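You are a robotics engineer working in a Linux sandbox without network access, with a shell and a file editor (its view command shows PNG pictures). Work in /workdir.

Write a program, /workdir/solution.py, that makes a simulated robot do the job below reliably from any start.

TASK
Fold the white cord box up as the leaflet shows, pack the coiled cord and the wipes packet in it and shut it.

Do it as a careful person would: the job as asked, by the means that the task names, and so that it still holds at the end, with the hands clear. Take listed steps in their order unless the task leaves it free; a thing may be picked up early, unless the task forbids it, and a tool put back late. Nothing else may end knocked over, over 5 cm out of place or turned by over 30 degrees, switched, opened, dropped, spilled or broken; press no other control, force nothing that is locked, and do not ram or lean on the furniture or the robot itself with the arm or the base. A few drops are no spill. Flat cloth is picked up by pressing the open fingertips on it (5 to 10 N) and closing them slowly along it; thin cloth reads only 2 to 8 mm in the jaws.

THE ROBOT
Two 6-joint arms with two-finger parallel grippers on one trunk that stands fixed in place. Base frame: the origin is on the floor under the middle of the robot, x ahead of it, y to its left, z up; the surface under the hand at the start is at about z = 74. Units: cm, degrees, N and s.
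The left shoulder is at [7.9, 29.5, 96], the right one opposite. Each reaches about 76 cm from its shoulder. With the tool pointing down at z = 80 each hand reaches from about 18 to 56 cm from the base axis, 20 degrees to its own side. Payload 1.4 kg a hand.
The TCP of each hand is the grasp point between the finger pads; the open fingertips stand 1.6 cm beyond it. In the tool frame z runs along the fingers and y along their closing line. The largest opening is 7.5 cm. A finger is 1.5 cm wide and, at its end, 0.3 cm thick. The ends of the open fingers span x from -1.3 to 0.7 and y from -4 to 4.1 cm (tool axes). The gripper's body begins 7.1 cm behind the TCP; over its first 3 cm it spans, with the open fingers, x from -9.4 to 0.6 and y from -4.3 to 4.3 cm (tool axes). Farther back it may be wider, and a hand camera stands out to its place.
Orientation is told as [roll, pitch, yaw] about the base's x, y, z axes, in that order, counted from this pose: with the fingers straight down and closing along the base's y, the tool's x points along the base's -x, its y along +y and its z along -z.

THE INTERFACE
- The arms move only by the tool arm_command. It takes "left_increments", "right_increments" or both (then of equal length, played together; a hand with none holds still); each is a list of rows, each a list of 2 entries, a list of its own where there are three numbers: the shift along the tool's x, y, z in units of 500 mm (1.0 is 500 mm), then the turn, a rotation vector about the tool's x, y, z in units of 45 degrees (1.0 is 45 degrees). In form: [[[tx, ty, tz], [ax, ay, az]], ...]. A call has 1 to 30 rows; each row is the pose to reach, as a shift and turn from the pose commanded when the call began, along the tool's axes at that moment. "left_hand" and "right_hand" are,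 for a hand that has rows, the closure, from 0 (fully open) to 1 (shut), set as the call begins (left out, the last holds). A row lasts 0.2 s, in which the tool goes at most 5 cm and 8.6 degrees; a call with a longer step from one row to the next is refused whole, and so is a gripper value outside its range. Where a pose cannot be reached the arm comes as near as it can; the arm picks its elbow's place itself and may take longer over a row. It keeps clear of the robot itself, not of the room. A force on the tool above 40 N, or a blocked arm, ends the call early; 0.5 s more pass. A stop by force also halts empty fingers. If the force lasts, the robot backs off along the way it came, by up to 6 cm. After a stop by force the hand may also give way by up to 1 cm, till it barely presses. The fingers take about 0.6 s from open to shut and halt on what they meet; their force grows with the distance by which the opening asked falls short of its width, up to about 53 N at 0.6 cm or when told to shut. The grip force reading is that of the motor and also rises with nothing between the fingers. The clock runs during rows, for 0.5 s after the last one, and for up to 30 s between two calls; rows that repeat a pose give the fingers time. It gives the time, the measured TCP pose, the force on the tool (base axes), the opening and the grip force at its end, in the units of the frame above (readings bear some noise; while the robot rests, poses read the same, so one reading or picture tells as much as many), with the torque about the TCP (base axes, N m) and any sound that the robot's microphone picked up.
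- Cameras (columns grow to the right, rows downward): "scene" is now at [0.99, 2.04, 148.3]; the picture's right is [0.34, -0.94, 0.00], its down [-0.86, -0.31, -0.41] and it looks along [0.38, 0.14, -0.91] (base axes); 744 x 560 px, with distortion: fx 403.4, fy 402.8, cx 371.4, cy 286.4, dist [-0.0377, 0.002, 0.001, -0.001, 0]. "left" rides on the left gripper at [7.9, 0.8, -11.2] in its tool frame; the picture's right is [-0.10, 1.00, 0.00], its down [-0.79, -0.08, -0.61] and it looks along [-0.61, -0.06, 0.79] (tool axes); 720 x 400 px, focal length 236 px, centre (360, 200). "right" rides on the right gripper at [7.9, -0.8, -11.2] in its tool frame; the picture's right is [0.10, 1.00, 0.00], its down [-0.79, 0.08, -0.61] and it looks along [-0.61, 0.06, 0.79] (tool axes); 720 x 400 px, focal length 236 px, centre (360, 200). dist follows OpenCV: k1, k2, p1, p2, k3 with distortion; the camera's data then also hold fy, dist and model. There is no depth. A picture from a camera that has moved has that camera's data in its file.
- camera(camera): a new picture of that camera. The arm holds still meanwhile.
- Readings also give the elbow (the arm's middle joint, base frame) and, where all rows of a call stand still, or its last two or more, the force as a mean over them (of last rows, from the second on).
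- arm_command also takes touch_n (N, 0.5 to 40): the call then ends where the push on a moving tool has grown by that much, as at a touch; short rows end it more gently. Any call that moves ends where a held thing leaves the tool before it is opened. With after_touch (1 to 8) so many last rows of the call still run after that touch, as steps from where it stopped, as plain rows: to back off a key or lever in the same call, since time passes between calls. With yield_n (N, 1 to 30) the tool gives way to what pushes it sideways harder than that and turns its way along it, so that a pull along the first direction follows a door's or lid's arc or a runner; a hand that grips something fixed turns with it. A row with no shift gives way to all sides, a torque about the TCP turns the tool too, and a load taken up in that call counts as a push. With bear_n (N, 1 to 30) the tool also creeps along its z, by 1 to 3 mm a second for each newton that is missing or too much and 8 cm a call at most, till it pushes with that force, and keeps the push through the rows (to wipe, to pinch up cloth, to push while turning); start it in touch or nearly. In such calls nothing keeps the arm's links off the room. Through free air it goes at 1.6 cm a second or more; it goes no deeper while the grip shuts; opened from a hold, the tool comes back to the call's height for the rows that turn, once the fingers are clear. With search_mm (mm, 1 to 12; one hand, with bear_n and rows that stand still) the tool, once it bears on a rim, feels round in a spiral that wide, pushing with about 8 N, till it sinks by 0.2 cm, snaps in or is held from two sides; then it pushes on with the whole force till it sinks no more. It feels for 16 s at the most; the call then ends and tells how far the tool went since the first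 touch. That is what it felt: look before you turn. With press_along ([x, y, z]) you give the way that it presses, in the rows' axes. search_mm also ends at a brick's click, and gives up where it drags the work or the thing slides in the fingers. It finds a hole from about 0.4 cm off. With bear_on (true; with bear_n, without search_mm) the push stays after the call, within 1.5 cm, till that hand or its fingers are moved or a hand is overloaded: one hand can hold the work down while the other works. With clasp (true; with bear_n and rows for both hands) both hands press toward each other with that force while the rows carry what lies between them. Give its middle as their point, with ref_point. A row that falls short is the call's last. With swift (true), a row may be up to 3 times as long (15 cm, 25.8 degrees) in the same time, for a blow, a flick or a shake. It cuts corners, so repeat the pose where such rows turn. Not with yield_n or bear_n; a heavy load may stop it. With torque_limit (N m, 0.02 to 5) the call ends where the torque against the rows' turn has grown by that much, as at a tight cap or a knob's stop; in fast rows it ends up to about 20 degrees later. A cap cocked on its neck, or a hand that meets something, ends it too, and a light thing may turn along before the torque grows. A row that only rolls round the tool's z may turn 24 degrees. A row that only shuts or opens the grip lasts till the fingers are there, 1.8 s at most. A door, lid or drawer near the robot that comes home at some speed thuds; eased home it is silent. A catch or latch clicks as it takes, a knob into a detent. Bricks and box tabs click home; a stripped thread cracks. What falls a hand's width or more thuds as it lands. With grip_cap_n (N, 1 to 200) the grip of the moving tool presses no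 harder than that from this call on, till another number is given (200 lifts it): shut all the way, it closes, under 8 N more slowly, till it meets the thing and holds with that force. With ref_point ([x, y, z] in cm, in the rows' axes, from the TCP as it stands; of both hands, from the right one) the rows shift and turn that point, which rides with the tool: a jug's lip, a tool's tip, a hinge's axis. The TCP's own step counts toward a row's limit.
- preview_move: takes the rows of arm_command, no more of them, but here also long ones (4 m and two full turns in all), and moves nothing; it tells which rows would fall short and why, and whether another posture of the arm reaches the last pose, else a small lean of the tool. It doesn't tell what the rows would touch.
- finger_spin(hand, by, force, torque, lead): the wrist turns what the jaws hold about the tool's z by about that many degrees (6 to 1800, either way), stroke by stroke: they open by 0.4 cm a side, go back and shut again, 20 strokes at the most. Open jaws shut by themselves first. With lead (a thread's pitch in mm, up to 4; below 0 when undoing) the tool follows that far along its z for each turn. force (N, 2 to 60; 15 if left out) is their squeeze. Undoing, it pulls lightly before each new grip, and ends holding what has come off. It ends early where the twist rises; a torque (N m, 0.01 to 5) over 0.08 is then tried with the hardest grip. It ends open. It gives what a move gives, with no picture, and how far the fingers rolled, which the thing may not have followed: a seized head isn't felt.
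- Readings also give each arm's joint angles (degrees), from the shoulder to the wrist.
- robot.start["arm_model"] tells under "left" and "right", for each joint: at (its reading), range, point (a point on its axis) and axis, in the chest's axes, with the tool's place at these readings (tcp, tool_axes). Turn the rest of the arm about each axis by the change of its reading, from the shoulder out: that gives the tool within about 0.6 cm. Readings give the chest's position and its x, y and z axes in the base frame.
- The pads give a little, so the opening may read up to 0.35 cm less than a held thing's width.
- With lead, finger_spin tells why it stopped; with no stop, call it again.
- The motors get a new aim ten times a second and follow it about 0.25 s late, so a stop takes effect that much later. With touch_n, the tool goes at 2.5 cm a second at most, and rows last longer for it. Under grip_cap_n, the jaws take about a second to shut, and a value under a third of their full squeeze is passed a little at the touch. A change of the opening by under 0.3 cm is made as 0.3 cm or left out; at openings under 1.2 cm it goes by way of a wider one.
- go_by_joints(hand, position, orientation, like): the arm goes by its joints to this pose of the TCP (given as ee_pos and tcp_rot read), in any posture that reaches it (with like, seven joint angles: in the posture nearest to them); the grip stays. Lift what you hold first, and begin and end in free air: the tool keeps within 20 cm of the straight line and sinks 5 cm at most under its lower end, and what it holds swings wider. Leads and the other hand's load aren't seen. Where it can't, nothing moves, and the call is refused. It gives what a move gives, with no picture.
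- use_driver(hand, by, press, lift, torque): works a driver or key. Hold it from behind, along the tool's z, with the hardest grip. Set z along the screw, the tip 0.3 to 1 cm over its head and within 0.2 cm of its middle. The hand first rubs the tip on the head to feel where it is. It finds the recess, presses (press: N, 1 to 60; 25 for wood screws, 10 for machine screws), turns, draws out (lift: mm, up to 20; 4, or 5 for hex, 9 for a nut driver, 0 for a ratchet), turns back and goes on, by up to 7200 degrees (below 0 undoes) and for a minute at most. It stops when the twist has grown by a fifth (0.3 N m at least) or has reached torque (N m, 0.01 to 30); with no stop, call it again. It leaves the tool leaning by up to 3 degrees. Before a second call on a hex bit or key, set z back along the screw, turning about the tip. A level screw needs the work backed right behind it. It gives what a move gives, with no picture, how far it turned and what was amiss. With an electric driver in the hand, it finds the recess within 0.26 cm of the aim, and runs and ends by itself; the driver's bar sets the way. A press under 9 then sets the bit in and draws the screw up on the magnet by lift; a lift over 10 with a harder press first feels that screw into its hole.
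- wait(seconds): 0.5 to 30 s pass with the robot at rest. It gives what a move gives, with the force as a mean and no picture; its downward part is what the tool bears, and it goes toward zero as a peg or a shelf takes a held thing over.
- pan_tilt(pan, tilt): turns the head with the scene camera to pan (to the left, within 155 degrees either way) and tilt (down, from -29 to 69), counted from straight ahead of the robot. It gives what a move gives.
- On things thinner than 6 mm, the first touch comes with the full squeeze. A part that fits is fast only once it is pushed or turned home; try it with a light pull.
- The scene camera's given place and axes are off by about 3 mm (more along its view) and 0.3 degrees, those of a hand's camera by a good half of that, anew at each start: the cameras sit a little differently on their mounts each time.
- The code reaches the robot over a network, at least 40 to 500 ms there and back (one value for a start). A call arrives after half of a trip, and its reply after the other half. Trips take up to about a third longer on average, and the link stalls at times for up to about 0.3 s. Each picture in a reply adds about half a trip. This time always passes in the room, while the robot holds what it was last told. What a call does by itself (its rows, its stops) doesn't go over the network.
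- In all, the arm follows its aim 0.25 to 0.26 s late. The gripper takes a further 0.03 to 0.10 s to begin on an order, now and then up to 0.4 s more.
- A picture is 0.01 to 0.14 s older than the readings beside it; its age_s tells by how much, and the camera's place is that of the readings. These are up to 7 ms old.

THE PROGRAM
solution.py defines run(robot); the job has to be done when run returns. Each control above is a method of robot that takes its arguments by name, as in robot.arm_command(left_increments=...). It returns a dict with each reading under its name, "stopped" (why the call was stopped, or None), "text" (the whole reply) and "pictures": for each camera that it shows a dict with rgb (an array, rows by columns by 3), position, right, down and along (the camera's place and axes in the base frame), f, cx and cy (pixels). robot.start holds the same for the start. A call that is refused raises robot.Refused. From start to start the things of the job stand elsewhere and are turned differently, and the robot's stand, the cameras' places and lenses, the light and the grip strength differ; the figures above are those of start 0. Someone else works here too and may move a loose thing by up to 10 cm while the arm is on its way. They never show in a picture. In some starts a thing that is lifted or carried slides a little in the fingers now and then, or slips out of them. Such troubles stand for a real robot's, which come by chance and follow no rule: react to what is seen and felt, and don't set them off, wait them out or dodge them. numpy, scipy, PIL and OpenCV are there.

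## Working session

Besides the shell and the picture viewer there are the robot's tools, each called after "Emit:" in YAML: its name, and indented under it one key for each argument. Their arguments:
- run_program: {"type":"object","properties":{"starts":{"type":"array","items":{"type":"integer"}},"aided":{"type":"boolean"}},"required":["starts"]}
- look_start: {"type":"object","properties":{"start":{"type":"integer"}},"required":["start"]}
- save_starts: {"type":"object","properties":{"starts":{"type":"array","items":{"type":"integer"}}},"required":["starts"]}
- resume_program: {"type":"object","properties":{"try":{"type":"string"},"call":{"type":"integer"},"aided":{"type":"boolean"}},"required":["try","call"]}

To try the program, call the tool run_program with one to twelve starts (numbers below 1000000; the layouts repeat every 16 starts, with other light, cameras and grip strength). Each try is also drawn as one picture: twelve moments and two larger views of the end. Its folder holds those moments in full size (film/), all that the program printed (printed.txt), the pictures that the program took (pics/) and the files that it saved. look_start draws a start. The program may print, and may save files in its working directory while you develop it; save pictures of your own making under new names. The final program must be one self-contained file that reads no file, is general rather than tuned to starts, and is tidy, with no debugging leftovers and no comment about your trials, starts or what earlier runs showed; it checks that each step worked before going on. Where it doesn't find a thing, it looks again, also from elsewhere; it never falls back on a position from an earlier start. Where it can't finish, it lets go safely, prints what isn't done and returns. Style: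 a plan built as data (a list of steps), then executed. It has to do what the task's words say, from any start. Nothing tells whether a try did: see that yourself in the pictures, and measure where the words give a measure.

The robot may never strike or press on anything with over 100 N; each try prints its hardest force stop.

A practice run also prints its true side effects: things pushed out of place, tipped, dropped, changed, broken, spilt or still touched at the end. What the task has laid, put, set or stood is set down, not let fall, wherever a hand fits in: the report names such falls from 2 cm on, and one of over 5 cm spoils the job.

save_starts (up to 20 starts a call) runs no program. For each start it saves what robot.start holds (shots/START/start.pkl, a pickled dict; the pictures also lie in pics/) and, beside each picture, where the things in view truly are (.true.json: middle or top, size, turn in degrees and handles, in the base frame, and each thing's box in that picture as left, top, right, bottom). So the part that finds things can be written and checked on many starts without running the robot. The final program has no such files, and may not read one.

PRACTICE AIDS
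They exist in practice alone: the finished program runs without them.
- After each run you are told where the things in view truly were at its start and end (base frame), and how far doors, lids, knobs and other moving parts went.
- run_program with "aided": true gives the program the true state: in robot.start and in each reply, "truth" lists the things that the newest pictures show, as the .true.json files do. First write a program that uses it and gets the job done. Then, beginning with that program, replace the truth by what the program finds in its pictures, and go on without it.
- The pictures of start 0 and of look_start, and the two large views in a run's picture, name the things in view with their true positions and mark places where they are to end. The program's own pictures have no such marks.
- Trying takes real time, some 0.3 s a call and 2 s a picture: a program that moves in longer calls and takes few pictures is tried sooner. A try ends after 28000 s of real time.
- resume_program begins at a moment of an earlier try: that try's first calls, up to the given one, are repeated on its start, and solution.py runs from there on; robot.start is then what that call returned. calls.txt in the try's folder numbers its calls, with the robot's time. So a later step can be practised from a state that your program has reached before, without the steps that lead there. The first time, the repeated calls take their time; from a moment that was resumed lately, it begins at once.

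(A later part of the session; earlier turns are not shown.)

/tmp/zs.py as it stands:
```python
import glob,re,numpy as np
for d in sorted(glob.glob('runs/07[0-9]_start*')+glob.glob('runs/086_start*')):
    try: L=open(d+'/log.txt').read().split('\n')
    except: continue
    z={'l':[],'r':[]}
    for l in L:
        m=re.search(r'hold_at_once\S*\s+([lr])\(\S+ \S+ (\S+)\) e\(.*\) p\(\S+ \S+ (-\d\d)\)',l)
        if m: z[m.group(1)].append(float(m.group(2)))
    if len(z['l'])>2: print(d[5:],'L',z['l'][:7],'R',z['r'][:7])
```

```bash
cd /workdir && grep -h DEPTH runs/088*/log.txt | head -30; python3 /tmp/zs.py 2>&1 | tail -14; awk '/==== step 15/,0' runs/088_start54/log.txt | cut -c1-260 | head -40
```

```text
DEPTH left -0.01
DEPTH right -0.03
DEPTH left 0.16
DEPTH right 0.05
DEPTH left -0.08
DEPTH right 0.40
DEPTH left 0.05
DEPTH right -0.29
DEPTH left -0.12
DEPTH right -0.22
DEPTH left 0.12
DEPTH right -0.44
DEPTH left -0.04
DEPTH right 0.15
DEPTH left -0.17
DEPTH right -0.43
DEPTH left 0.10
DEPTH right 0.36
DEPTH left 0.06
DEPTH right -0.12
DEPTH left 0.07
DEPTH right -0.33
DEPTH left -0.01
DEPTH right 0.06
078_start42 L [-0.1, -0.2, -0.2, -0.1, -0.1, -0.2, -0.2] R [0.0, -0.1, -0.1]
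078_start43 L [0.3, 0.1, 0.2, 0.3, 0.2, 0.1] R [0.3, 0.2, 0.3, 0.3, 0.3, 0.3, 0.3]
086_start44 L [0.1, -0.0, -0.0, 0.1, 0.1, -0.1] R [0.4, 0.2, 0.3, 0.3, 0.3, 0.2, 0.1]
086_start45 L [0.4, 0.3, 0.3, 0.5, 0.5, 0.3] R [0.2, 0.0, 0.1, 0.1, 0.1, 0.1, 0.1]
086_start47 L [0.6, 0.4, 0.5, 0.5, 0.6, 0.3] R [0.4, 0.3, 0.4, 0.3, 0.4, 0.4, 0.2]
086_start48 L [0.1, 0.1, 0.0, -0.0, 0.2, 0.1, -0.1] R [0.2, 0.0, 0.0, -0.0, -0.0, -0.0, -0.2]
086_start49 L [0.2, 0.0, 0.1, 0.2, 0.2, -0.0] R [-0.1, -0.2, -0.3, -0.3, -0.3, -0.3, -0.3]
086_start50 L [-0.0, -0.1, -0.1, 0.1, 0.1, -0.2, -0.1] R [0.4, 0.2, 0.2]
086_start51 L [0.2, 0.1, 0.1, 0.2, 0.2, -0.0] R [0.1, -0.0, 0.0, -0.0, 0.0, 0.0, -0.2]
086_start52 L [-0.0, -0.2, -0.2, -0.0, -0.0, -0.2, -0.2] R [0.0, -0.1, -0.1]
086_start53 L [0.3, 0.1, 0.2, 0.2, 0.2, 0.1] R [0.1, -0.1, 0.1, 0.0, 0.0, 0.0, -0.1]
086_start56 L [0.1, 0.1, 0.1, 0.1, 0.1, 0.0] R [0.1, -0.1, -0.1, -0.1, -0.1, -0.1, -0.3]
086_start57 L [0.2, 0.1, 0.1, 0.2, 0.2, 0.2] R [-0.3, -0.5, -0.3]
086_start58 L [0.4, 0.3, 0.4, 0.4, 0.4, 0.1] R [0.1, -0.1, -0.1, -0.1, -0.2, -0.1, -0.3]
==== step 15 fold the lid's flap call 690 t 1270
691 LOC 43.9 -8.3 y99.6 Ls89 Rs89 Lf90 Rf90 Lb90 Rb90 F89 T82 I97 B40 D-4 Lw89 Rw89 || Ls89 Lf90 Rf90 F90 T80 I98 D-2 Lw91 Rw89 P-6 | 43.6 -8.7 74.1 y98.9 t0 C(47.1 41.1 74.8 y-109 t0) W(54.5 -34.6 74.8 y0 t0)
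692 slide_box:1557>take_wall>approach:1022  r(-0.2 6.0 7.9) e(-0.2 0.1 -0.1) p(0 0 0) w3.99 | Ls89 Rs89 Lf90 Rf90 Lb90 Rb90 F90 T80 I98 B38 D-2 Lw91 | 43.6 -8.7 74.1 y99.2 t0
693 LOC 43.9 -8.2 y99.7 Ls89 Rs89 Lf90 Rf90 Lb90 Rb90 F89 T82 I97 B40 D-4 Lw89 Rw89 || Ls89 Rs89 Lf90 Rf90 Lb90 Rb90 F90 T80 I98 B38 D-2 Lw91 | 43.6 -8.7 74.1 y99.2 t0 C(47.1 41.1 74.8 y-109 t0) W(54.5 -34.6 74.8 y0 t0)
694 arrange:1508>slide_box>take_wall:1048  r(-0.4 6.0 2.2) e(-0.4 0.0 0.2) p(0 0 0) w3.99 | Ls89 Rs89 Lf90 Rf90 Lb90 Rb90 F90 T80 I98 B38 D-2 Lw91 | 43.6 -8.7 74.1 y99.2 t0
695 arrange:1508>slide_box>take_wall:1049  r(-0.2 6.2 1.7) e(-0.2 0.2 -0.3) p(0 0 0) w3.99 | Ls89 Rs89 Lf90 Rf90 Lb90 Rb90 F90 T80 I98 B38 D-2 Lw91 | 43.6 -8.7 74.1 y99.2 t0
696 arrange:1508>slide_box>take_wall:1049  r(-0.0 6.1 2.2) e(-0.0 0.1 0.2) p(0 0 0) w3.99 | Ls89 Rs89 Lf90 Rf90 Lb90 Rb90 F90 T80 I98 B38 D-2 Rw89 | 43.6 -8.7 74.1 y99.2 t0
697 arrange:1508>slide_box>take_wall:1049  r(-0.2 5.8 2.1) e(-0.2 -0.1 0.1) p(0 0 0) w3.99 | Ls89 Rs89 Lf90 Rf90 Lb90 Rb90 F90 T80 I98 B38 D-2 Lw91 | 43.6 -8.7 74.1 y99.2 t0
698 arrange:1508>slide_box>take_wall:1049  r(0.3 6.2 2.0) e(0.3 0.2 -0.0) p(0 0 0) w3.99 | Ls89 Rs89 Lf90 Rf90 Lb90 Rb90 F90 T80 I98 B38 D-2 Rw89 | 43.6 -8.7 74.1 y99.2 t0
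699 arrange:1508>slide_box>take_wall:1049  r(-0.2 6.1 2.1) e(-0.2 0.1 0.1) p(0 0 0) w3.99 | Ls89 Rs89 Lf90 Rf90 Lb90 Rb90 F90 T80 I98 B38 D-2 Lw91 | 43.6 -8.7 74.1 y99.2 t0
700 arrange:1508>slide_box>take_wall:1050  r(-0.2 6.0 2.1) e(-0.2 0.1 0.1) p(0 0 0) w0.89 | Ls89 Rs89 Lf90 Rf90 Lb90 Rb90 F90 T81 I100 B38 D-2 Lw91 | 43.6 -8.7 74.2 y99.6 t0
701 arrange:1508>slide_box>take_wall:1050  r(-0.2 6.0 2.1) e(-0.2 0.1 0.1) p(0 0 0) w0.89 | Ls89 Rs89 Lf90 Rf90 Lb90 Rb90 F90 T81 I100 B38 D-2 Lw91 | 43.6 -8.7 74.2 y99.6 t0
702 arrange:1508>slide_box:1558  r(-4.9 -8.1 2.3) e(-0.4 0.3 -0.0) p(0 0 0) w0.89 | Ls89 Rs89 Lf90 Rf90 Lb90 Rb90 F90 T81 I100 B38 D-2 P-6 | 38.2 4.4 74.3 y84.5 t1
703 arrange:1508>slide_box:1559  r(-4.9 -8.2 2.3) e(-0.3 0.2 0.3) p(0 0 0) w0.89 | Ls89 Rs89 Lf90 Rf90 Lb90 Rb90 F90 T81 I100 B38 D-2 P-6 | 38.2 4.4 74.3 y84.1 t1
704 arrange:1508>slide_box:1560  r(-4.4 -8.4 2.0) e(0.1 -0.0 0.0) p(0 0 0) w3.50 | Ls89 Rs89 Lf90 Rf90 Lb90 Rb90 F90 T81 I98 B39 D-2 P-6 | 38.2 4.4 74.1 y84.1 t0
705 aside:1016>rise>retreat:991  r(0.1 5.9 8.0) e(0.1 -0.0 -0.0) p(0 0 0) w3.50 | Ls89 Rs89 Lf90 Rf90 Lb90 Rb90 F90 T81 I98 B39 D-2 P-6 | 38.2 4.4 74.1 y84.1 t0
706 arrange:1509>aside:1018  r(-4.0 40.5 24.9) e(0.4 -0.4 0.5) p(0 0 0) w3.50 | Ls89 Lb90 Rb90 F90 T81 B39 D-2 Lw91 Rw89 P-6 | 38.2 4.4 74.1 y84.1 t0
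707 LOC 38.4 4.8 y84.5 Ls89 Rs89 Lf90 Rf90 Lb90 Rb90 F89 T82 I97 B40 D-3 Lw90 Rw89 || Ls89 Lb90 Rb90 B39 D-2 Lw91 Rw89 P-6 | 38.2 4.4 74.1 y84.3 t0 C(47.1 41.1 74.8 y-109 t0) W(54.5 -34.6 74.8 y0 t0)
708 fold_flap:1333>hold>approach:1022  r(-1.8 0.0 7.6) e(-0.3 0.8 -0.4) p(0 0 0) w0.00 | Ls89 Rs89 Lf90 Rf90 Lb90 Rb90 F90 T81 I98 B39 D-2 Lw91 | 38.2 4.4 74.1 y84.1 t0
709 LOC 38.4 4.8 y84.7 Ls89 Rs89 Lf90 Rf90 Lb90 Rb90 F89 T82 I97 B43 D-6 Lw90 Rw90 || Ls89 Rs89 Lf90 Rf90 Lb90 Rb90 F90 T81 I98 B39 D-2 Lw91 Rw89 | 38.2 4.4 74.1 y84.1 t0 C(47.1 41.1 74.8 y-109 t0)
710 hold:1031>hold_at_once>bear_down:1041  r(-1.9 -0.2 1.5) e(-0.4 0.6 -0.5) p(0 0 0) w0.00 | Ls89 Rs89 Lf90 Rf90 Lb90 Rb90 F90 T81 I98 B39 D-2 Lw91 Rw89 | 38.2 4.4 74.1 y84.1 t0
711 hold:1031>hold_at_once>bear_down:1042  r(-1.6 -0.1 -0.1) e(-0.1 0.7 -0.4) p(0 0 -20) w0.00 | Ls89 Rs89 Lf90 Rf90 Lb90 Rb90 F90 T81 I98 B39 D-2 Lw91 Rw89 | 38.2 4.4 74.1 y84.1 t0
712 LOC 38.4 4.9 y84.8 Ls89 Rs89 Lf90 Rf90 Lb90 Rb90 F89 T82 I97 B44 D-8 Lw89 Rw91 || Ls89 Rs89 Lf90 Rf90 Lb90 Rb90 F90 T81 I98 B39 D-2 Lw91 | 38.2 4.4 74.1 y84.1 t0 C(47.1 41.1 74.8 y-109 t0) W(54.5 -34.6 74.8 y0 t0)
714 fold_flap:1340  l(-0.8 20.3 13.4) e(-0.8 1.5 0.9) p(0 0 0) w5.02 | Ls89 Rs89 Lf90 Rf90 Lb90 Rb90 F90 T81 I98 B40 D-4 P-10 | 38.2 4.4 74.1 y84.1 t0
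716 fold_flap:1341  l(-0.7 20.5 12.9) e(-0.7 1.7 0.3) p(0 0 0) w5.02 | Ls89 Rs89 Lf90 Rf90 Lb90 Rb90 F90 T81 I98 B39 D-6 P-10 | 38.2 4.4 74.1 y83.9 t0
718 fold_flap:1341  l(-0.6 21.0 11.5) e(-0.6 2.1 -1.0) p(0 0 0) w5.05 | Ls89 Rs89 Lf90 Rf90 Lb90 Rb90 F90 T81 I98 B42 D-12 P-20 | 38.2 4.4 74.1 y83.7 t0
720 fold_flap:1341  l(-0.6 21.0 11.4) e(-0.6 2.1 -1.2) p(0 0 0) w5.05 | Ls89 Rs89 Lf90 Rf90 Lb90 Rb90 F90 T81 I98 B42 D-13 P-22 | 38.2 4.4 74.1 y83.5 t0
722 fold_flap:1341  l(-0.6 20.6 12.5) e(-0.6 1.7 -0.0) p(0 0 0) w5.02 | Ls89 Rs89 Lf90 Rf90 Lb90 Rb90 F90 T81 I98 B42 D-9 P-19 | 38.2 4.3 74.1 y83.5 t0
724 fold_flap:1341  l(-0.5 20.6 12.4) e(-0.5 1.7 -0.1) p(0 0 0) w5.02 | Ls89 Rs89 Lf90 Rf90 Lb90 Rb90 F90 T81 I98 B42 D-9 P-19 | 38.2 4.3 74.1 y83.7 t0
726 fold_flap:1342  l(-0.4 19.4 13.1) e(-0.4 0.6 0.6) p(0 0 0) w0.00 | Ls89 Rs89 Lf90 Rf90 Lb90 Rb90 F90 T81 I98 B56 D-4 P-53 | 38.2 4.3 74.1 y83.7 t0
## Could not fold the lid's flap: the lid flap is not between the fingers.
727 let_go:1683  r(-1.4 -0.2 0.3) e(0.2 -0.2 0.4) p(0 0 0) w0.00 | Ls89 Rs89 Lf90 Rf90 Lb90 Rb90 F90 T81 I98 B56 D-4 P-54 | 38.2 4.3 74.1 y83.3 t0
728 let_go:1696>withdraw>retreat:991  l(0.1 24.4 18.1) e(0.4 0.1 -0.1) p(0 0 0) w0.00 | Ls89 Rs89 Lf90 Rf90 Lb90 Rb90 F90 T81 I98 B46 D-2 P-26 | 38.2 4.3 74.1 y83.4 t0
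729 let_go:1696>withdraw>retreat:991  r(-1.5 3.1 6.2) e(0.0 0.0 -0.0) p(0 0 0) w0.00 | Ls89 Rs89 Lf90 Rf90 Lb90 Rb90 F90 T81 I98 B46 D-2 P-26 | 38.2 4.3 74.1 y83.4 t0
730 aside:1016>rise>retreat:991  l(-0.5 24.3 18.7) e(-0.1 0.1 -0.3) p(0 0 0) w0.00 | Ls89 Rs89 Lf90 Rf90 Lb90 Rb90 F90 T81 I98 B46 D-2 P-26 | 38.2 4.3 74.1 y83.4 t0
731 aside:1016>rise>retreat:991  r(-1.6 3.2 7.6) e(-0.1 0.2 -0.4) p(0 0 0) w0.00 | Ls89 Rs89 Lf90 Rf90 Lb90 Rb90 F90 T81 I98 B46 D-2 P-26 | 38.2 4.3 74.1 y83.4 t0
732 let_go:1697>aside:1018  l(-11.3 29.2 24.6) e(-0.2 -0.1 0.3) p(0 0 0) w0.00 r(-4.7 40.6 25.0) e(0.0 0.1 0.7) p(0 0 0) w0.00 | Ls89 Lb90 Rb90 T81 B46 D-2 Lw91 Rw89 P-26 | 38.2 4.3 74.1 y83.6 t0
==== end 15 False Ls89 Lb90 Rb90 T81 B46 D-2 Lw91 Rw89 P-26 | 38.2 4.3 74.1 y83.6 t0 C(47.1 41.1 74.8 y-109 t0) W(54.5 -34.6 74.8 y0 t0)
##   at call 734 Ls89 Lb90 Rb90 T81 B46 D-2 Lw91 Rw89 P-26 | 38.2 4.3 74.1 y83.6 t0
==== step 15 fold the lid's flap call 734 t 1353
```

```bash
cd /workdir && for r in 57 54 65; do echo "--- $r"; awk '/==== step 9 /{n++} n==1' runs/088_start$r/log.txt | grep -B7 -A3 "STOP" | cut -c1-250; done; echo "--- 62"; grep -B6 -A3 STOP runs/088_start62/log.txt | cut -c1-250
```

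```text
--- 57
321 hold:1031>hold_at_once>bear_down:1041  l(-0.7 15.1 1.9) e(-0.7 0.1 -0.1) p(0 0 0) w0.00 | Ls75 Rs83 Lb90 Rb92 | 34.0 -1.1 74.2 y89.8 t0
322 hold:1031>hold_at_once>bear_down:1042  l(-0.3 15.1 0.1) e(-0.3 0.1 -0.2) p(0 0 -16) w0.00 | Ls75 Rs83 Lb90 Rb92 | 34.0 -1.1 74.1 y89.8 t0
323 LOC 34.0 -1.2 y89.8 Ls68 Rs83 Lb88 Rb89 || Ls75 Rs83 Lb90 Rb92 | 34.0 -1.1 74.1 y89.8 t0 C(46.8 41.9 74.8 y-109 t0) W(53.2 -20.4 74.8 y0 t0)
325 fold_ear:1121  r(-8.7 10.2 7.9) e(-0.2 0.1 0.1) p(0 0 0) w5.00 | Ls75 Lb90 Rb92 | 34.0 -1.1 74.1 y89.9 t0
327 fold_ear:1122  r(-9.3 10.8 1.7) e(-0.8 0.7 -0.1) p(0 0 0) w5.00 | Ls75 Lb90 Rb92 | 34.0 -1.1 74.1 y89.9 t0
329 fold_ear:1123  r(-8.2 9.9 1.9) e(0.3 -0.2 0.0) p(0 0 0) w5.00 | Ls75 Lb90 Rb92 | 34.0 -1.1 74.1 y89.9 t0
331 fold_ear:1123  r(-8.6 10.2 1.9) e(-0.0 0.1 0.1) p(0 0 0) w5.00 | Ls75 Lb90 Rb92 | 34.0 -1.1 74.1 y89.9 t0
   STOP 333 stopped in row 3 (left hand): the force on the tool passed its limit at 40 N (the readings are from after the stop); the commanded pose is now the mea
333 fold_ear:1124  r(-7.7 10.1 2.1) e(-0.3 0.2 0.2) p(0 0 0) w0.20 | Ls85 Lf15 Lb90 Rb92 | 33.9 -1.2 74.2 y89.6 t0
## Could not fold in the left front ear: a move was cut short: stopped in row 3 (left hand): the force on the tool passed its limit at 40 N (the readings are from after the stop); the commanded pose is now the measured one.
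334 let_go:1683  l(-0.1 14.9 0.4) e(0.0 0.1 -0.0) p(0 0 0) w0.00 | Ls85 Lf15 Lb90 Rb92 | 33.9 -1.2 74.2 y89.6 t0
--- 54
312 LOC 38.7 -0.9 y89.3 Ls78 Rs81 Lb91 Rb88 || Ls78 Rs83 Lb91 Rb90 B-4 D3 | 38.4 -1.2 74.3 y89.6 t1 C(47.1 41.1 74.8 y-109 t0) W(54.5 -34.6 74.8 y0 t0)
314 fold_ear:1121  r(-8.8 10.1 7.9) e(-0.2 0.0 0.1) p(0 0 0) w5.02 | Ls78 Lb91 Rb90 B-4 D3 | 38.4 -1.2 74.3 y89.6 t1
316 fold_ear:1122  r(-9.2 10.4 1.7) e(-0.7 0.3 -0.2) p(0 0 0) w5.02 | Ls78 Lb91 Rb90 B-4 D3 | 38.4 -1.2 74.3 y89.6 t1
318 fold_ear:1123  r(-8.2 10.0 1.9) e(0.3 -0.1 0.0) p(0 0 0) w5.02 | Ls78 Lb91 Rb90 B-4 D3 | 38.4 -1.2 74.3 y89.6 t1
320 fold_ear:1123  r(-8.7 10.2 1.7) e(-0.2 0.1 -0.1) p(0 0 0) w5.02 | Ls78 Lb91 Rb90 B-4 D3 | 38.4 -1.2 74.3 y89.6 t1
322 fold_ear:1123  r(-8.4 10.0 1.9) e(0.2 -0.1 0.1) p(0 0 0) w5.02 | Ls78 Lb91 Rb90 B-4 D3 | 38.4 -1.2 74.3 y89.6 t1
324 fold_ear:1123  r(-8.5 10.1 1.9) e(0.0 -0.0 0.0) p(0 0 0) w5.02 | Ls78 Lb91 Rb90 B-4 D3 | 38.4 -1.2 74.3 y89.6 t1
   STOP 326 stopped in row 3 (left hand): the force on the tool passed its limit at 40 N (the readings are from after the stop); the commanded pose is now the mea
326 fold_ear:1124  r(-8.0 10.0 1.9) e(-0.2 -0.0 0.0) p(0 0 0) w0.20 | Ls86 Lf9 Lb91 Rb90 B-3 D3 | 38.4 -1.2 74.3 y89.6 t1
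## Could not fold in the left front ear: a move was cut short: stopped in row 3 (left hand): the force on the tool passed its limit at 40 N (the readings are from after the stop); the commanded pose is now the measured one.
327 let_go:1683  l(-0.0 14.9 0.4) e(0.0 0.0 0.0) p(0 0 0) w0.00 | Ls86 Lf9 Lb91 Rb90 B-3 D3 | 38.4 -1.2 74.3 y89.6 t1
--- 65
308 LOC 34.6 -1.1 y89.9 Ls74 Rs84 Lb90 Rb90 || Ls76 Rs83 Lb92 Rb92 | 34.2 -1.5 74.2 y89.8 t0 C(46.6 40.9 74.8 y73 t0) W(52.7 -27.1 74.8 y-1 t0)
309 hold:1031>hold_at_once>bear_down:1041  l(-0.7 15.3 1.9) e(-0.7 0.3 -0.1) p(0 0 0) w0.00 | Ls76 Rs83 Lb92 Rb92 | 34.2 -1.5 74.2 y89.8 t0
310 hold:1031>hold_at_once>bear_down:1042  l(-0.3 15.4 0.0) e(-0.3 0.4 -0.3) p(0 0 -16) w0.00 | Ls76 Rs83 Lb92 Rb92 | 34.2 -1.5 74.2 y89.8 t0
311 LOC 34.6 -1.1 y89.9 Ls74 Rs84 Lb90 Rb90 || Ls76 Rs83 Lb92 Rb92 | 34.2 -1.5 74.2 y89.8 t0 C(46.6 40.9 74.8 y73 t0) W(52.7 -27.1 74.8 y-1 t0)
313 fold_ear:1121  r(-8.6 10.1 8.0) e(-0.1 -0.0 0.1) p(0 0 0) w5.00 | Ls76 Lb92 Rb92 | 34.2 -1.5 74.2 y89.9 t0
315 fold_ear:1122  r(-9.2 10.5 1.8) e(-0.7 0.4 -0.1) p(0 0 0) w5.00 | Ls76 Lb92 Rb92 | 34.2 -1.5 74.2 y89.9 t0
317 fold_ear:1123  r(-8.5 10.0 1.8) e(-0.0 -0.1 0.0) p(0 0 0) w5.00 | Ls76 Lb92 Rb92 | 34.2 -1.5 74.2 y89.9 t0
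   STOP 319 stopped in row 3 (left hand): the force on the tool passed its limit at 40 N (the readings are from after the stop); the commanded pose is now the mea
319 fold_ear:1124  r(-7.3 10.0 2.0) e(-0.1 0.1 0.1) p(0 0 0) w0.21 | Ls84 Lf17 Lb92 Rb92 | 34.1 -1.5 74.2 y89.6 t0
## Could not fold in the left front ear: a move was cut short: stopped in row 3 (left hand): the force on the tool passed its limit at 40 N (the readings are from after the stop); the commanded pose is now the measured one.
320 let_go:1683  l(-0.2 15.1 0.3) e(0.1 0.0 0.0) p(0 0 0) w0.00 | Ls84 Lf16 Lb92 Rb92 | 34.1 -1.5 74.2 y89.6 t0
--- 62
473 close_front:1251>roll_front_wall>ease:984  r(-0.1 5.3 1.4) e(-0.1 -0.3 -0.0) p(0 0 0) w2.60 | Ls90 Rs90 Lf90 Rf90 Lb91 Rb88 F89 T97 I56 | 33.9 -0.1 74.1 y88.2 t0
474 close_front:1251>roll_front_wall:1225  l(-1.7 -0.3 0.1) e(-0.3 0.3 -0.2) p(0 0 -9) w0.00 | Ls90 Rs90 Lf90 Rf90 Lb91 Rb88 F88 T97 I56 | 33.9 -0.1 74.1 y88.2 t0
475 close_front:1251>roll_front_wall:1226  l(-1.2 3.7 6.7) e(0.3 0.1 -0.4) p(0 0 0) w0.00 | Ls90 Rs90 Lf90 Rf90 Lb91 Rb88 F88 T97 I56 | 33.9 -0.1 74.1 y88.2 t0
476 aside:1016>rise>retreat:991  l(-1.3 3.6 7.8) e(0.1 0.0 -0.2) p(0 0 0) w0.00 | Ls90 Rs90 Lf90 Rf90 Lb91 Rb88 F88 T97 I56 | 33.9 -0.1 74.1 y88.2 t0
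477 close_front:1251>roll_front_wall>aside:1018  l(-4.3 35.2 24.2) e(0.2 -0.1 -0.1) p(0 0 0) w0.00 | Ls90 Rs90 Lf90 Rf90 Lb91 Rb88 F88 T97 I56 | 33.9 -0.1 74.1 y88.2 t0
478 close_front:1251>roll_front_wall:1229  r(-0.1 5.1 1.8) e(-0.1 -0.3 0.1) p(0 0 0) w2.08 | Ls90 Rs90 Lf90 Rf90 Lb91 Rb88 F89 T92 I68 B2 | 34.0 0.0 74.3 y88.6 t2
   STOP 479 stopped in row 1 (right hand): the held thing left the tool; the commanded pose is now the measured one
479 close_front:1251>roll_front_wall:1229  r(0.2 5.6 1.8) e(0.2 -0.1 0.1) p(0 0 0) w1.40 | Ls88 Rs88 Lf90 Rf90 Lb91 Rb88 F89 T73 I99 | 34.2 -0.1 74.2 y88.6 t1
480 close_front:1251>roll_front_wall:1229  l(-4.8 35.4 24.2) e(-0.3 0.2 -0.1) p(0 0 0) w0.00 r(0.3 5.7 1.9) e(0.3 -0.0 0.2) p(0 0 0) w1.40 | Ls88 Rs88 Lf90 Rf90 Lb91 Rb88 F89 T73 I99 | 34.2 -0.1 74.2 y88.6 t0
481 close_front:1251>roll_front_wall:1229  r(-0.0 5.6 1.7) e(-0.0 -0.2 -0.0) p(-0 -0 -1) w1.40 | Ls88 Rs88 Lf90 Rf90 Lb91 Rb88 F89 T73 I99 | 34.2 -0.1 74.2 y88.5 t0
482 close_front:1254>click_tabs:1235  r(0.1 5.8 1.8) e(0.1 -0.2 -0.2) p(0 0 0) w1.40 | Ls88 Rs88 Lf90 Rf90 Lb91 Rb88 F89 T73 I99 | 34.2 -0.1 74.2 y88.5 t0
483 close_front:1254>click_tabs:1236  r(0.1 5.8 2.0) e(0.1 -0.2 -0.0) p(0 0 0) w1.12 | Ls88 Rs88 Lf90 Rf90 Lb91 Rb88 F90 T71 I106 | 34.1 -0.1 74.3 y88.4 t1
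484 close_front:1254>click_tabs:1236  r(0.1 5.8 2.0) e(0.1 -0.2 -0.0) p(0 0 0) w1.08 | Ls88 Rs88 Lf90 Rf90 Lb91 Rb88 F90 T71 I106 | 34.1 -0.1 74.3 y88.4 t1
485 close_front:1254>click_tabs:1237  r(0.1 5.8 2.0) e(0.1 -0.1 -0.0) p(0 0 0) w0.84 | Ls88 Rs88 Lf90 Rf90 Lb91 Rb88 F90 T70 I110 | 34.1 0.0 74.4 y88.3 t0
486 close_front:1254>click_tabs:1237  r(0.1 5.8 2.0) e(0.1 -0.1 -0.0) p(0 0 0) w0.84 | Ls88 Rs88 Lf90 Rf90 Lb91 Rb88 F90 T70 I110 | 34.1 0.0 74.4 y88.2 t0
   SOUND 487 heard: click, click
   STOP 487 stopped in row 9 (right hand): the force on the tool passed its limit at 40 N (the readings are from after the stop); the commanded pose is now the me
487 close_front:1254>click_tabs:1239  r(-0.1 6.1 0.3) e(-0.1 0.2 -0.8) p(0 0 -18) w0.92 | Ls89 Rs89 Lf90 Rf90 Lb91 Rb88 F90 T82 I99 | 33.9 -0.3 74.1 y88.6 t0
488 close_front:1254>click_tabs:1238  l(-4.8 35.5 24.2) e(-0.2 0.2 -0.2) p(0 0 0) w0.00 r(-0.2 6.1 0.3) e(-0.2 0.2 -0.8) p(0 0 0) w0.92 | Ls89 Rs89 Lf90 Rf90 Lb91 Rb88 F90 T82 I99 | 33.9 -0.3 74.1 y88.6 t0
489 close_front:1254>click_tabs:1241  r(-0.2 6.3 0.3) e(-0.2 0.3 -0.8) p(0 0 0) w2.00 | Ls89 Rs89 Lf90 Rf90 Lb91 Rb88 F89 T81 I98 | 33.9 -0.3 74.1 y88.6 t0
```

```bash
cd /workdir && cat src/x_dev.py | head -135
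```

```text
# ======== DEV
import pickle, time, sys, traceback
np.set_printoptions(precision=2, suppress=True, linewidth=200)
SHORT={'left side':'Ls','right side':'Rs','left front ear':'Lf','right front ear':'Rf','left back ear':'Lb','right back ear':'Rb','front wall':'F','wall top':'T','inner wall':'I','back wall':'B','lid':'D','left lid wing':'Lw','right lid wing':'Rw','lid flap':'P'}
DEV={'job':None,'truth':None,'step':-1,'t0':time.time()}
LOG=open('log.txt','w',buffering=1)
def log(*a): print(*a,file=LOG)
_print=print
def print(*a,**k):
    _print(*a,**k)
    if 'file' not in k: _print('##',*a,file=LOG)
def truth_box(truth):
    T={t['name'][15:]:t for t in truth if t['name'].startswith('white cord box')}
    a=[];b=[]
    for n,p in (('left side',(0,8.42)),('right side',(0,-8.42)),('front wall',(-6.27,0)),('back wall',(6.23,0))):
        if n in T: a.append(p);b.append(T[n]['pivot'][:2])
    a.append((0,0));b.append(T['']['centre'][:2])
    a=np.array(a);b=np.array(b);A=a-a.mean(0);B=b-b.mean(0)
    yaw=np.degrees(np.arctan2((A[:,0]*B[:,1]-A[:,1]*B[:,0]).sum(),(A*B).sum()))
    c=b.mean(0)-turn((0,0,1),yaw)[:2,:2]@a.mean(0)
    return c[0],c[1],yaw
def told(things=False):
    tr=DEV['truth'];s=''
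    if tr:
        T={t['name'][15:]:t for t in tr if t['name'].startswith('white cord box')}
        s+=' '.join('%s%.0f'%(SHORT[n],T[n]['now']) for n in SHORT if n in T and abs(T[n]['now'])>1.5)
        if '' in T: s+=' | %.1f %.1f %.1f y%.1f t%s'%(*T['']['centre'],truth_box(tr)[2],T['']['tilt'])
        if things:
            for t in tr:
                if t['name'] in('coiled cord','wipes packet'): s+=' %s(%.1f %.1f %.1f y%.0f t%s)'%(t['name'][0].upper(),*t['centre'],t['yaw'],t['tilt'])
    return s
def where():
    f=sys._getframe(2);out=[]
    while f:
        if isinstance(f.f_locals.get('self'),Hands) and f.f_code.co_name[0]!='<' and f.f_code.co_name not in('go','follow'): out.append('%s:%d'%(f.f_code.co_name,f.f_lineno))
        f=f.f_back
    return '>'.join(x if i==len(out[:3])-1 or i==0 else x.split(':')[0] for i,x in enumerate(out[:3][::-1]))
class Counted:
    def __init__(s,robot,n=0): s.r=robot;s.n=n;s.start=robot.start;s.Refused=robot.Refused
    def __getattr__(s,k):
        f=getattr(s.r,k)
        def g(**kw):
            r=f(**kw);s.n+=1
            if k=='preview_move':
                if 'other arm' in r['text'] or not DEV.get('pv'): log('   PREVIEW',s.n,r['text'][:400].replace('\n',' / '));DEV['pv']=1
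                return r
            if r.get('truth'): DEV['truth']=r['truth']
            DEV['sides']=[h for h in HANDS if h+'_increments' in kw];DEV['kind']=k
            for l in re.findall('heard.*',r['text']): log('   SOUND',s.n,l[:100]);DEV.setdefault('sounds',[]).append((s.n,l[7:40]))
            if 'out of reach' in r['text']: log('   SHORT',s.n,r['text'][:1500].replace('\n',' / '),'SENT',{h:a.sent.round(1) for h,a in DEV['job'].rig.arms.items()})
            if r.get('stopped'): log('   STOP',s.n,r['stopped'][:150])
            return r
        return g
_take=Rig.take
def take(self,reply):
    r=_take(self,reply);job=DEV['job']
    if job is not None and job.box is not None and DEV['kind']=='arm_command':
        s='';w=where()
        for h in DEV['sides']:
            a=self.arms[h];F=job.frame@mirror(h);t=np.linalg.inv(F)@a.true_pose()@[0,0,TIP,1];e=F[:3,:3].T@self.tip_error(h);p=F[:3,:3].T@a.push
            s+=' %s(%.1f %.1f %.1f) e(%.1f %.1f %.1f) p(%.0f %.0f %.0f) w%.2f'%(h[0],*t[:3],*e,*p,a.width)
        log(self.robot.n,w,s,'|',told('pack' in w or 'pick' in w or 'put_down' in w))
    return r
Rig.take=take
_locate=Hands.locate
def locate(self):
    _locate(self)
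    log(self.rig.robot.n,'LOC %.1f %.1f y%.1f'%(*self.box[:2,3],heading(self.box)),' '.join('%s%.0f'%(SHORT[n],self.angles[n]) for n in SHORT if n in self.angles),'||',told(True))
Hands.locate=locate
_sight=Rig.sight
def sight(self,side,box,angles):
    a=self.arms[side];g=a.seen_pose(a.q,a.play,a.error);ok=_sight(self,side,box,angles)
    if ok:
        d=inverse(g)@a.sightings[-1][2];e=inverse(a.seen_pose(a.q,a.play,a.error))@a.sightings[-1][2]
        log(self.robot.n,'SIGHT',side,to_rotvec(d[:3,:3]).round(1),d[:3,3].round(2),'after',to_rotvec(e[:3,:3]).round(1),e[:3,3].round(2))
    else: log(self.robot.n,'SIGHT',side,'failed')
    return ok
Rig.sight=sight
_shift=Arm.shift_camera
def shift_camera(self,d):
    log('DEPTH',self.side,'%.2f'%d);_shift(self,d)
Arm.shift_camera=shift_camera
_spot=Job.spot_thing
def spot_thing(self,name,view,lift=0.0):
    f=_spot(self,name,view,lift)
    if view is not self.view or f is None or lift: log(self.rig.robot.n,'THING',name,None if f is None else '%.1f %.1f y%.0f'%(*f[:2,3],heading(f)),'||',told(True).split('|')[-1])
    return f
Job.spot_thing=spot_thing
def save(job,index):
    r=job.rig
    st=dict(n=r.robot.n,index=index,arms={s:a.__dict__ for s,a in r.arms.items()},rig={k:v for k,v in r.__dict__.items() if k not in('arms','robot')},
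            job={k:v for k,v in job.__dict__.items() if k not in('rig','view','table')},table=job.table and job.table.__dict__)
    pickle.dump(st,open('ck_%02d.pkl'%index,'wb'))
_attempt=attempt
def attempt(job,*step):
    i=[p[0] for p in PLAN].index(step[0]) if step[0] in [p[0] for p in PLAN] else 99
    log('==== step',i,step[0],'call',job.rig.robot.n,'t %.0f'%(time.time()-DEV['t0']))
    if i>=STOP: raise SystemExit
    ok=_attempt(job,*step)
    log('==== end',i,ok,told(True))
    if ok: save(job,i+1)
    else:
        DEV['fails']=DEV.get('fails',0)+1;print('  at call',job.rig.robot.n,told());save(job,100+i)
        if DEV['fails']>=MAXFAIL: raise SystemExit
    return ok
def run(robot):
    if STATE:
        import base64,zlib
        st=pickle.loads(zlib.decompress(base64.b64decode(STATE)))
        job=Job.__new__(Job);job.__dict__.update(st['job']);job.view=None
        job.table=Table.__new__(Table);job.table.__dict__.update(st['table'])
        rig=job.rig=Rig.__new__(Rig);rig.__dict__.update(st['rig']);rig.robot=Counted(robot,st['n']);rig.arms={}
        for s,d in st['arms'].items():
            rig.arms[s]=Arm.__new__(Arm);rig.arms[s].__dict__.update(d);rig.arms[s].__dict__.setdefault('camera_shift',np.eye(4))
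        rig.__dict__.setdefault('holder',None)
        if not hasattr(job.table,'verge'):
            t=job.table;t.verge=(MAP[...,0]>t.near)&(MAP[...,0]<t.far)&(MAP[...,1]<t.right+1)&(MAP[...,1]>t.right-8);t.cells=t.cells|t.verge
            job.locked={} if st['index']%100<12 else {**ROLLED,'left front ear':90,'right front ear':90,**({'left back ear':90,'right back ear':90} if st['index']%100>12 else {})}
        job.__dict__.setdefault('curled',False)
        first=st['index']%100;job.places=working_places(job.table)
    else: job=Job(Counted(robot));first=0
    DEV['job']=job
    try:
        if 'exp' in globals(): exp(job,first)
        else: execute(job,PLAN[first:])
    except SystemExit: pass
    except Exception: print(traceback.format_exc()[-900:])
    print('calls',job.rig.robot.n,told(True),DEV.get('sounds'))
```

```bash
cd /workdir && grep -l "force on the tool" runs/0[78]*/log.txt | while read f; do echo $f; grep -A1 "STOP.*force on the tool" $f | cut -c1-110 | grep -v '^--'; done | tail -50; sed -n 328,336p runs/088_start57/calls.txt | cut -c1-400; ls runs/088_start57
```

```text
runs/073_start20/log.txt
   STOP 262 stopped in row 3 (left hand): the force on the tool passed its limit at 40 N (the readings are fro
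262 fold_ear:1074  r(-8.0 9.9 1.9) e(-0.6 -0.0 0.0) p(0 0 0) w0.20 | Ls86 Lf16 Lb91 Rb90 | 33.0 -1.8 74.2 y88.
runs/081_start42/log.txt
   STOP 480 stopped in row 7 (right hand): the force on the tool passed its limit at 40 N (the readings are fr
480 close_front:1191>click_tabs:1176  r(-0.1 7.0 0.2) e(-0.1 1.1 -0.9) p(0 0 -18) w0.00 | Ls81 Rs82 Lf91 Rf73 
   STOP 544 stopped in row 7 (right hand): the force on the tool passed its limit at 40 N (the readings are fr
544 close_front:1191>click_tabs:1176  r(-0.5 6.5 0.2) e(-0.5 0.6 -0.9) p(0 0 -18) w0.00 | Ls81 Rs82 Lf91 Rf71 
   STOP 631 stopped in row 7 (right hand): the force on the tool passed its limit at 40 N (the readings are fr
631 close_front:1191>click_tabs:1176  r(-0.2 7.0 0.2) e(-0.2 1.1 -0.9) p(0 0 -18) w0.00 | Ls75 Rs72 Lf91 Rf77 
runs/082_start42/log.txt
   STOP 390 stopped in row 2 (right hand): the force on the tool passed its limit at 40 N (the readings are fr
390 right_curled_wall:1172>press_inner_wall_down>press_wall:1124  r(-0.0 4.8 2.8) e(-0.0 -0.5 0.9) p(1 -3 -18)
runs/086_start50/log.txt
   STOP 450 stopped in row 7 (right hand): the force on the tool passed its limit at 40 N (the readings are fr
450 close_front:1216>click_tabs:1201  r(0.4 5.3 2.5) e(0.4 -0.6 1.4) p(0 0 -18) w0.23 | Ls81 Rs84 Lf90 Rf89 Lb
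runs/086_start52/log.txt
   STOP 353 stopped in row 2 (right hand): the force on the tool passed its limit at 40 N (the readings are fr
353 roll_over_ears:1154>press_inner_wall_down>press_wall:1124  r(-0.0 5.3 0.1) e(-0.0 0.3 -2.4) p(1 -2 -18) w3
runs/086_start57/log.txt
   STOP 694 stopped in row 9 (right hand): the force on the tool passed its limit at 40 N (the readings are fr
694 close_front:1216>click_tabs:1201  r(0.2 6.5 -0.1) e(0.2 0.5 -1.2) p(0 0 -18) w0.92 | Ls89 Rs89 Lf90 Rf90 L
runs/088_start54/log.txt
   STOP 326 stopped in row 3 (left hand): the force on the tool passed its limit at 40 N (the readings are fro
326 fold_ear:1124  r(-8.0 10.0 1.9) e(-0.2 -0.0 0.0) p(0 0 0) w0.20 | Ls86 Lf9 Lb91 Rb90 B-3 D3 | 38.4 -1.2 74
runs/088_start57/log.txt
   STOP 333 stopped in row 3 (left hand): the force on the tool passed its limit at 40 N (the readings are fro
333 fold_ear:1124  r(-7.7 10.1 2.1) e(-0.3 0.2 0.2) p(0 0 0) w0.20 | Ls85 Lf15 Lb90 Rb92 | 33.9 -1.2 74.2 y89.
runs/088_start62/log.txt
   STOP 487 stopped in row 9 (right hand): the force on the tool passed its limit at 40 N (the readings are fr
487 close_front:1254>click_tabs:1239  r(-0.1 6.1 0.3) e(-0.1 0.2 -0.8) p(0 0 -18) w0.92 | Ls89 Rs89 Lf90 Rf90 
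runs/088_start65/log.txt
   STOP 319 stopped in row 3 (left hand): the force on the tool passed its limit at 40 N (the readings are fro
319 fold_ear:1124  r(-7.3 10.0 2.0) e(-0.1 0.1 0.1) p(0 0 0) w0.21 | Ls84 Lf17 Lb92 Rb92 | 34.1 -1.5 74.2 y89.
328 480.6 s preview_move
329 481.6 s arm_command
330 481.7 s preview_move
331 482.8 s arm_command
332 482.9 s preview_move
333 483.9 s arm_command
334 484.7 s arm_command
335 486.1 s arm_command
336 487.6 s arm_command
calls.txt
ck_01.pkl
ck_02.pkl
ck_03.pkl
ck_04.pkl
ck_05.pkl
ck_06.pkl
ck_07.pkl
ck_08.pkl
ck_09.pkl
ck_10.pkl
ck_109.pkl
ck_11.pkl
ck_12.pkl
ck_13.pkl
ck_14.pkl
ck_15.pkl
ck_16.pkl
ck_17.pkl
ck_18.pkl
ck_19.pkl
ck_20.pkl
film
film.png
log.txt
pics
printed.txt
solution.py
```

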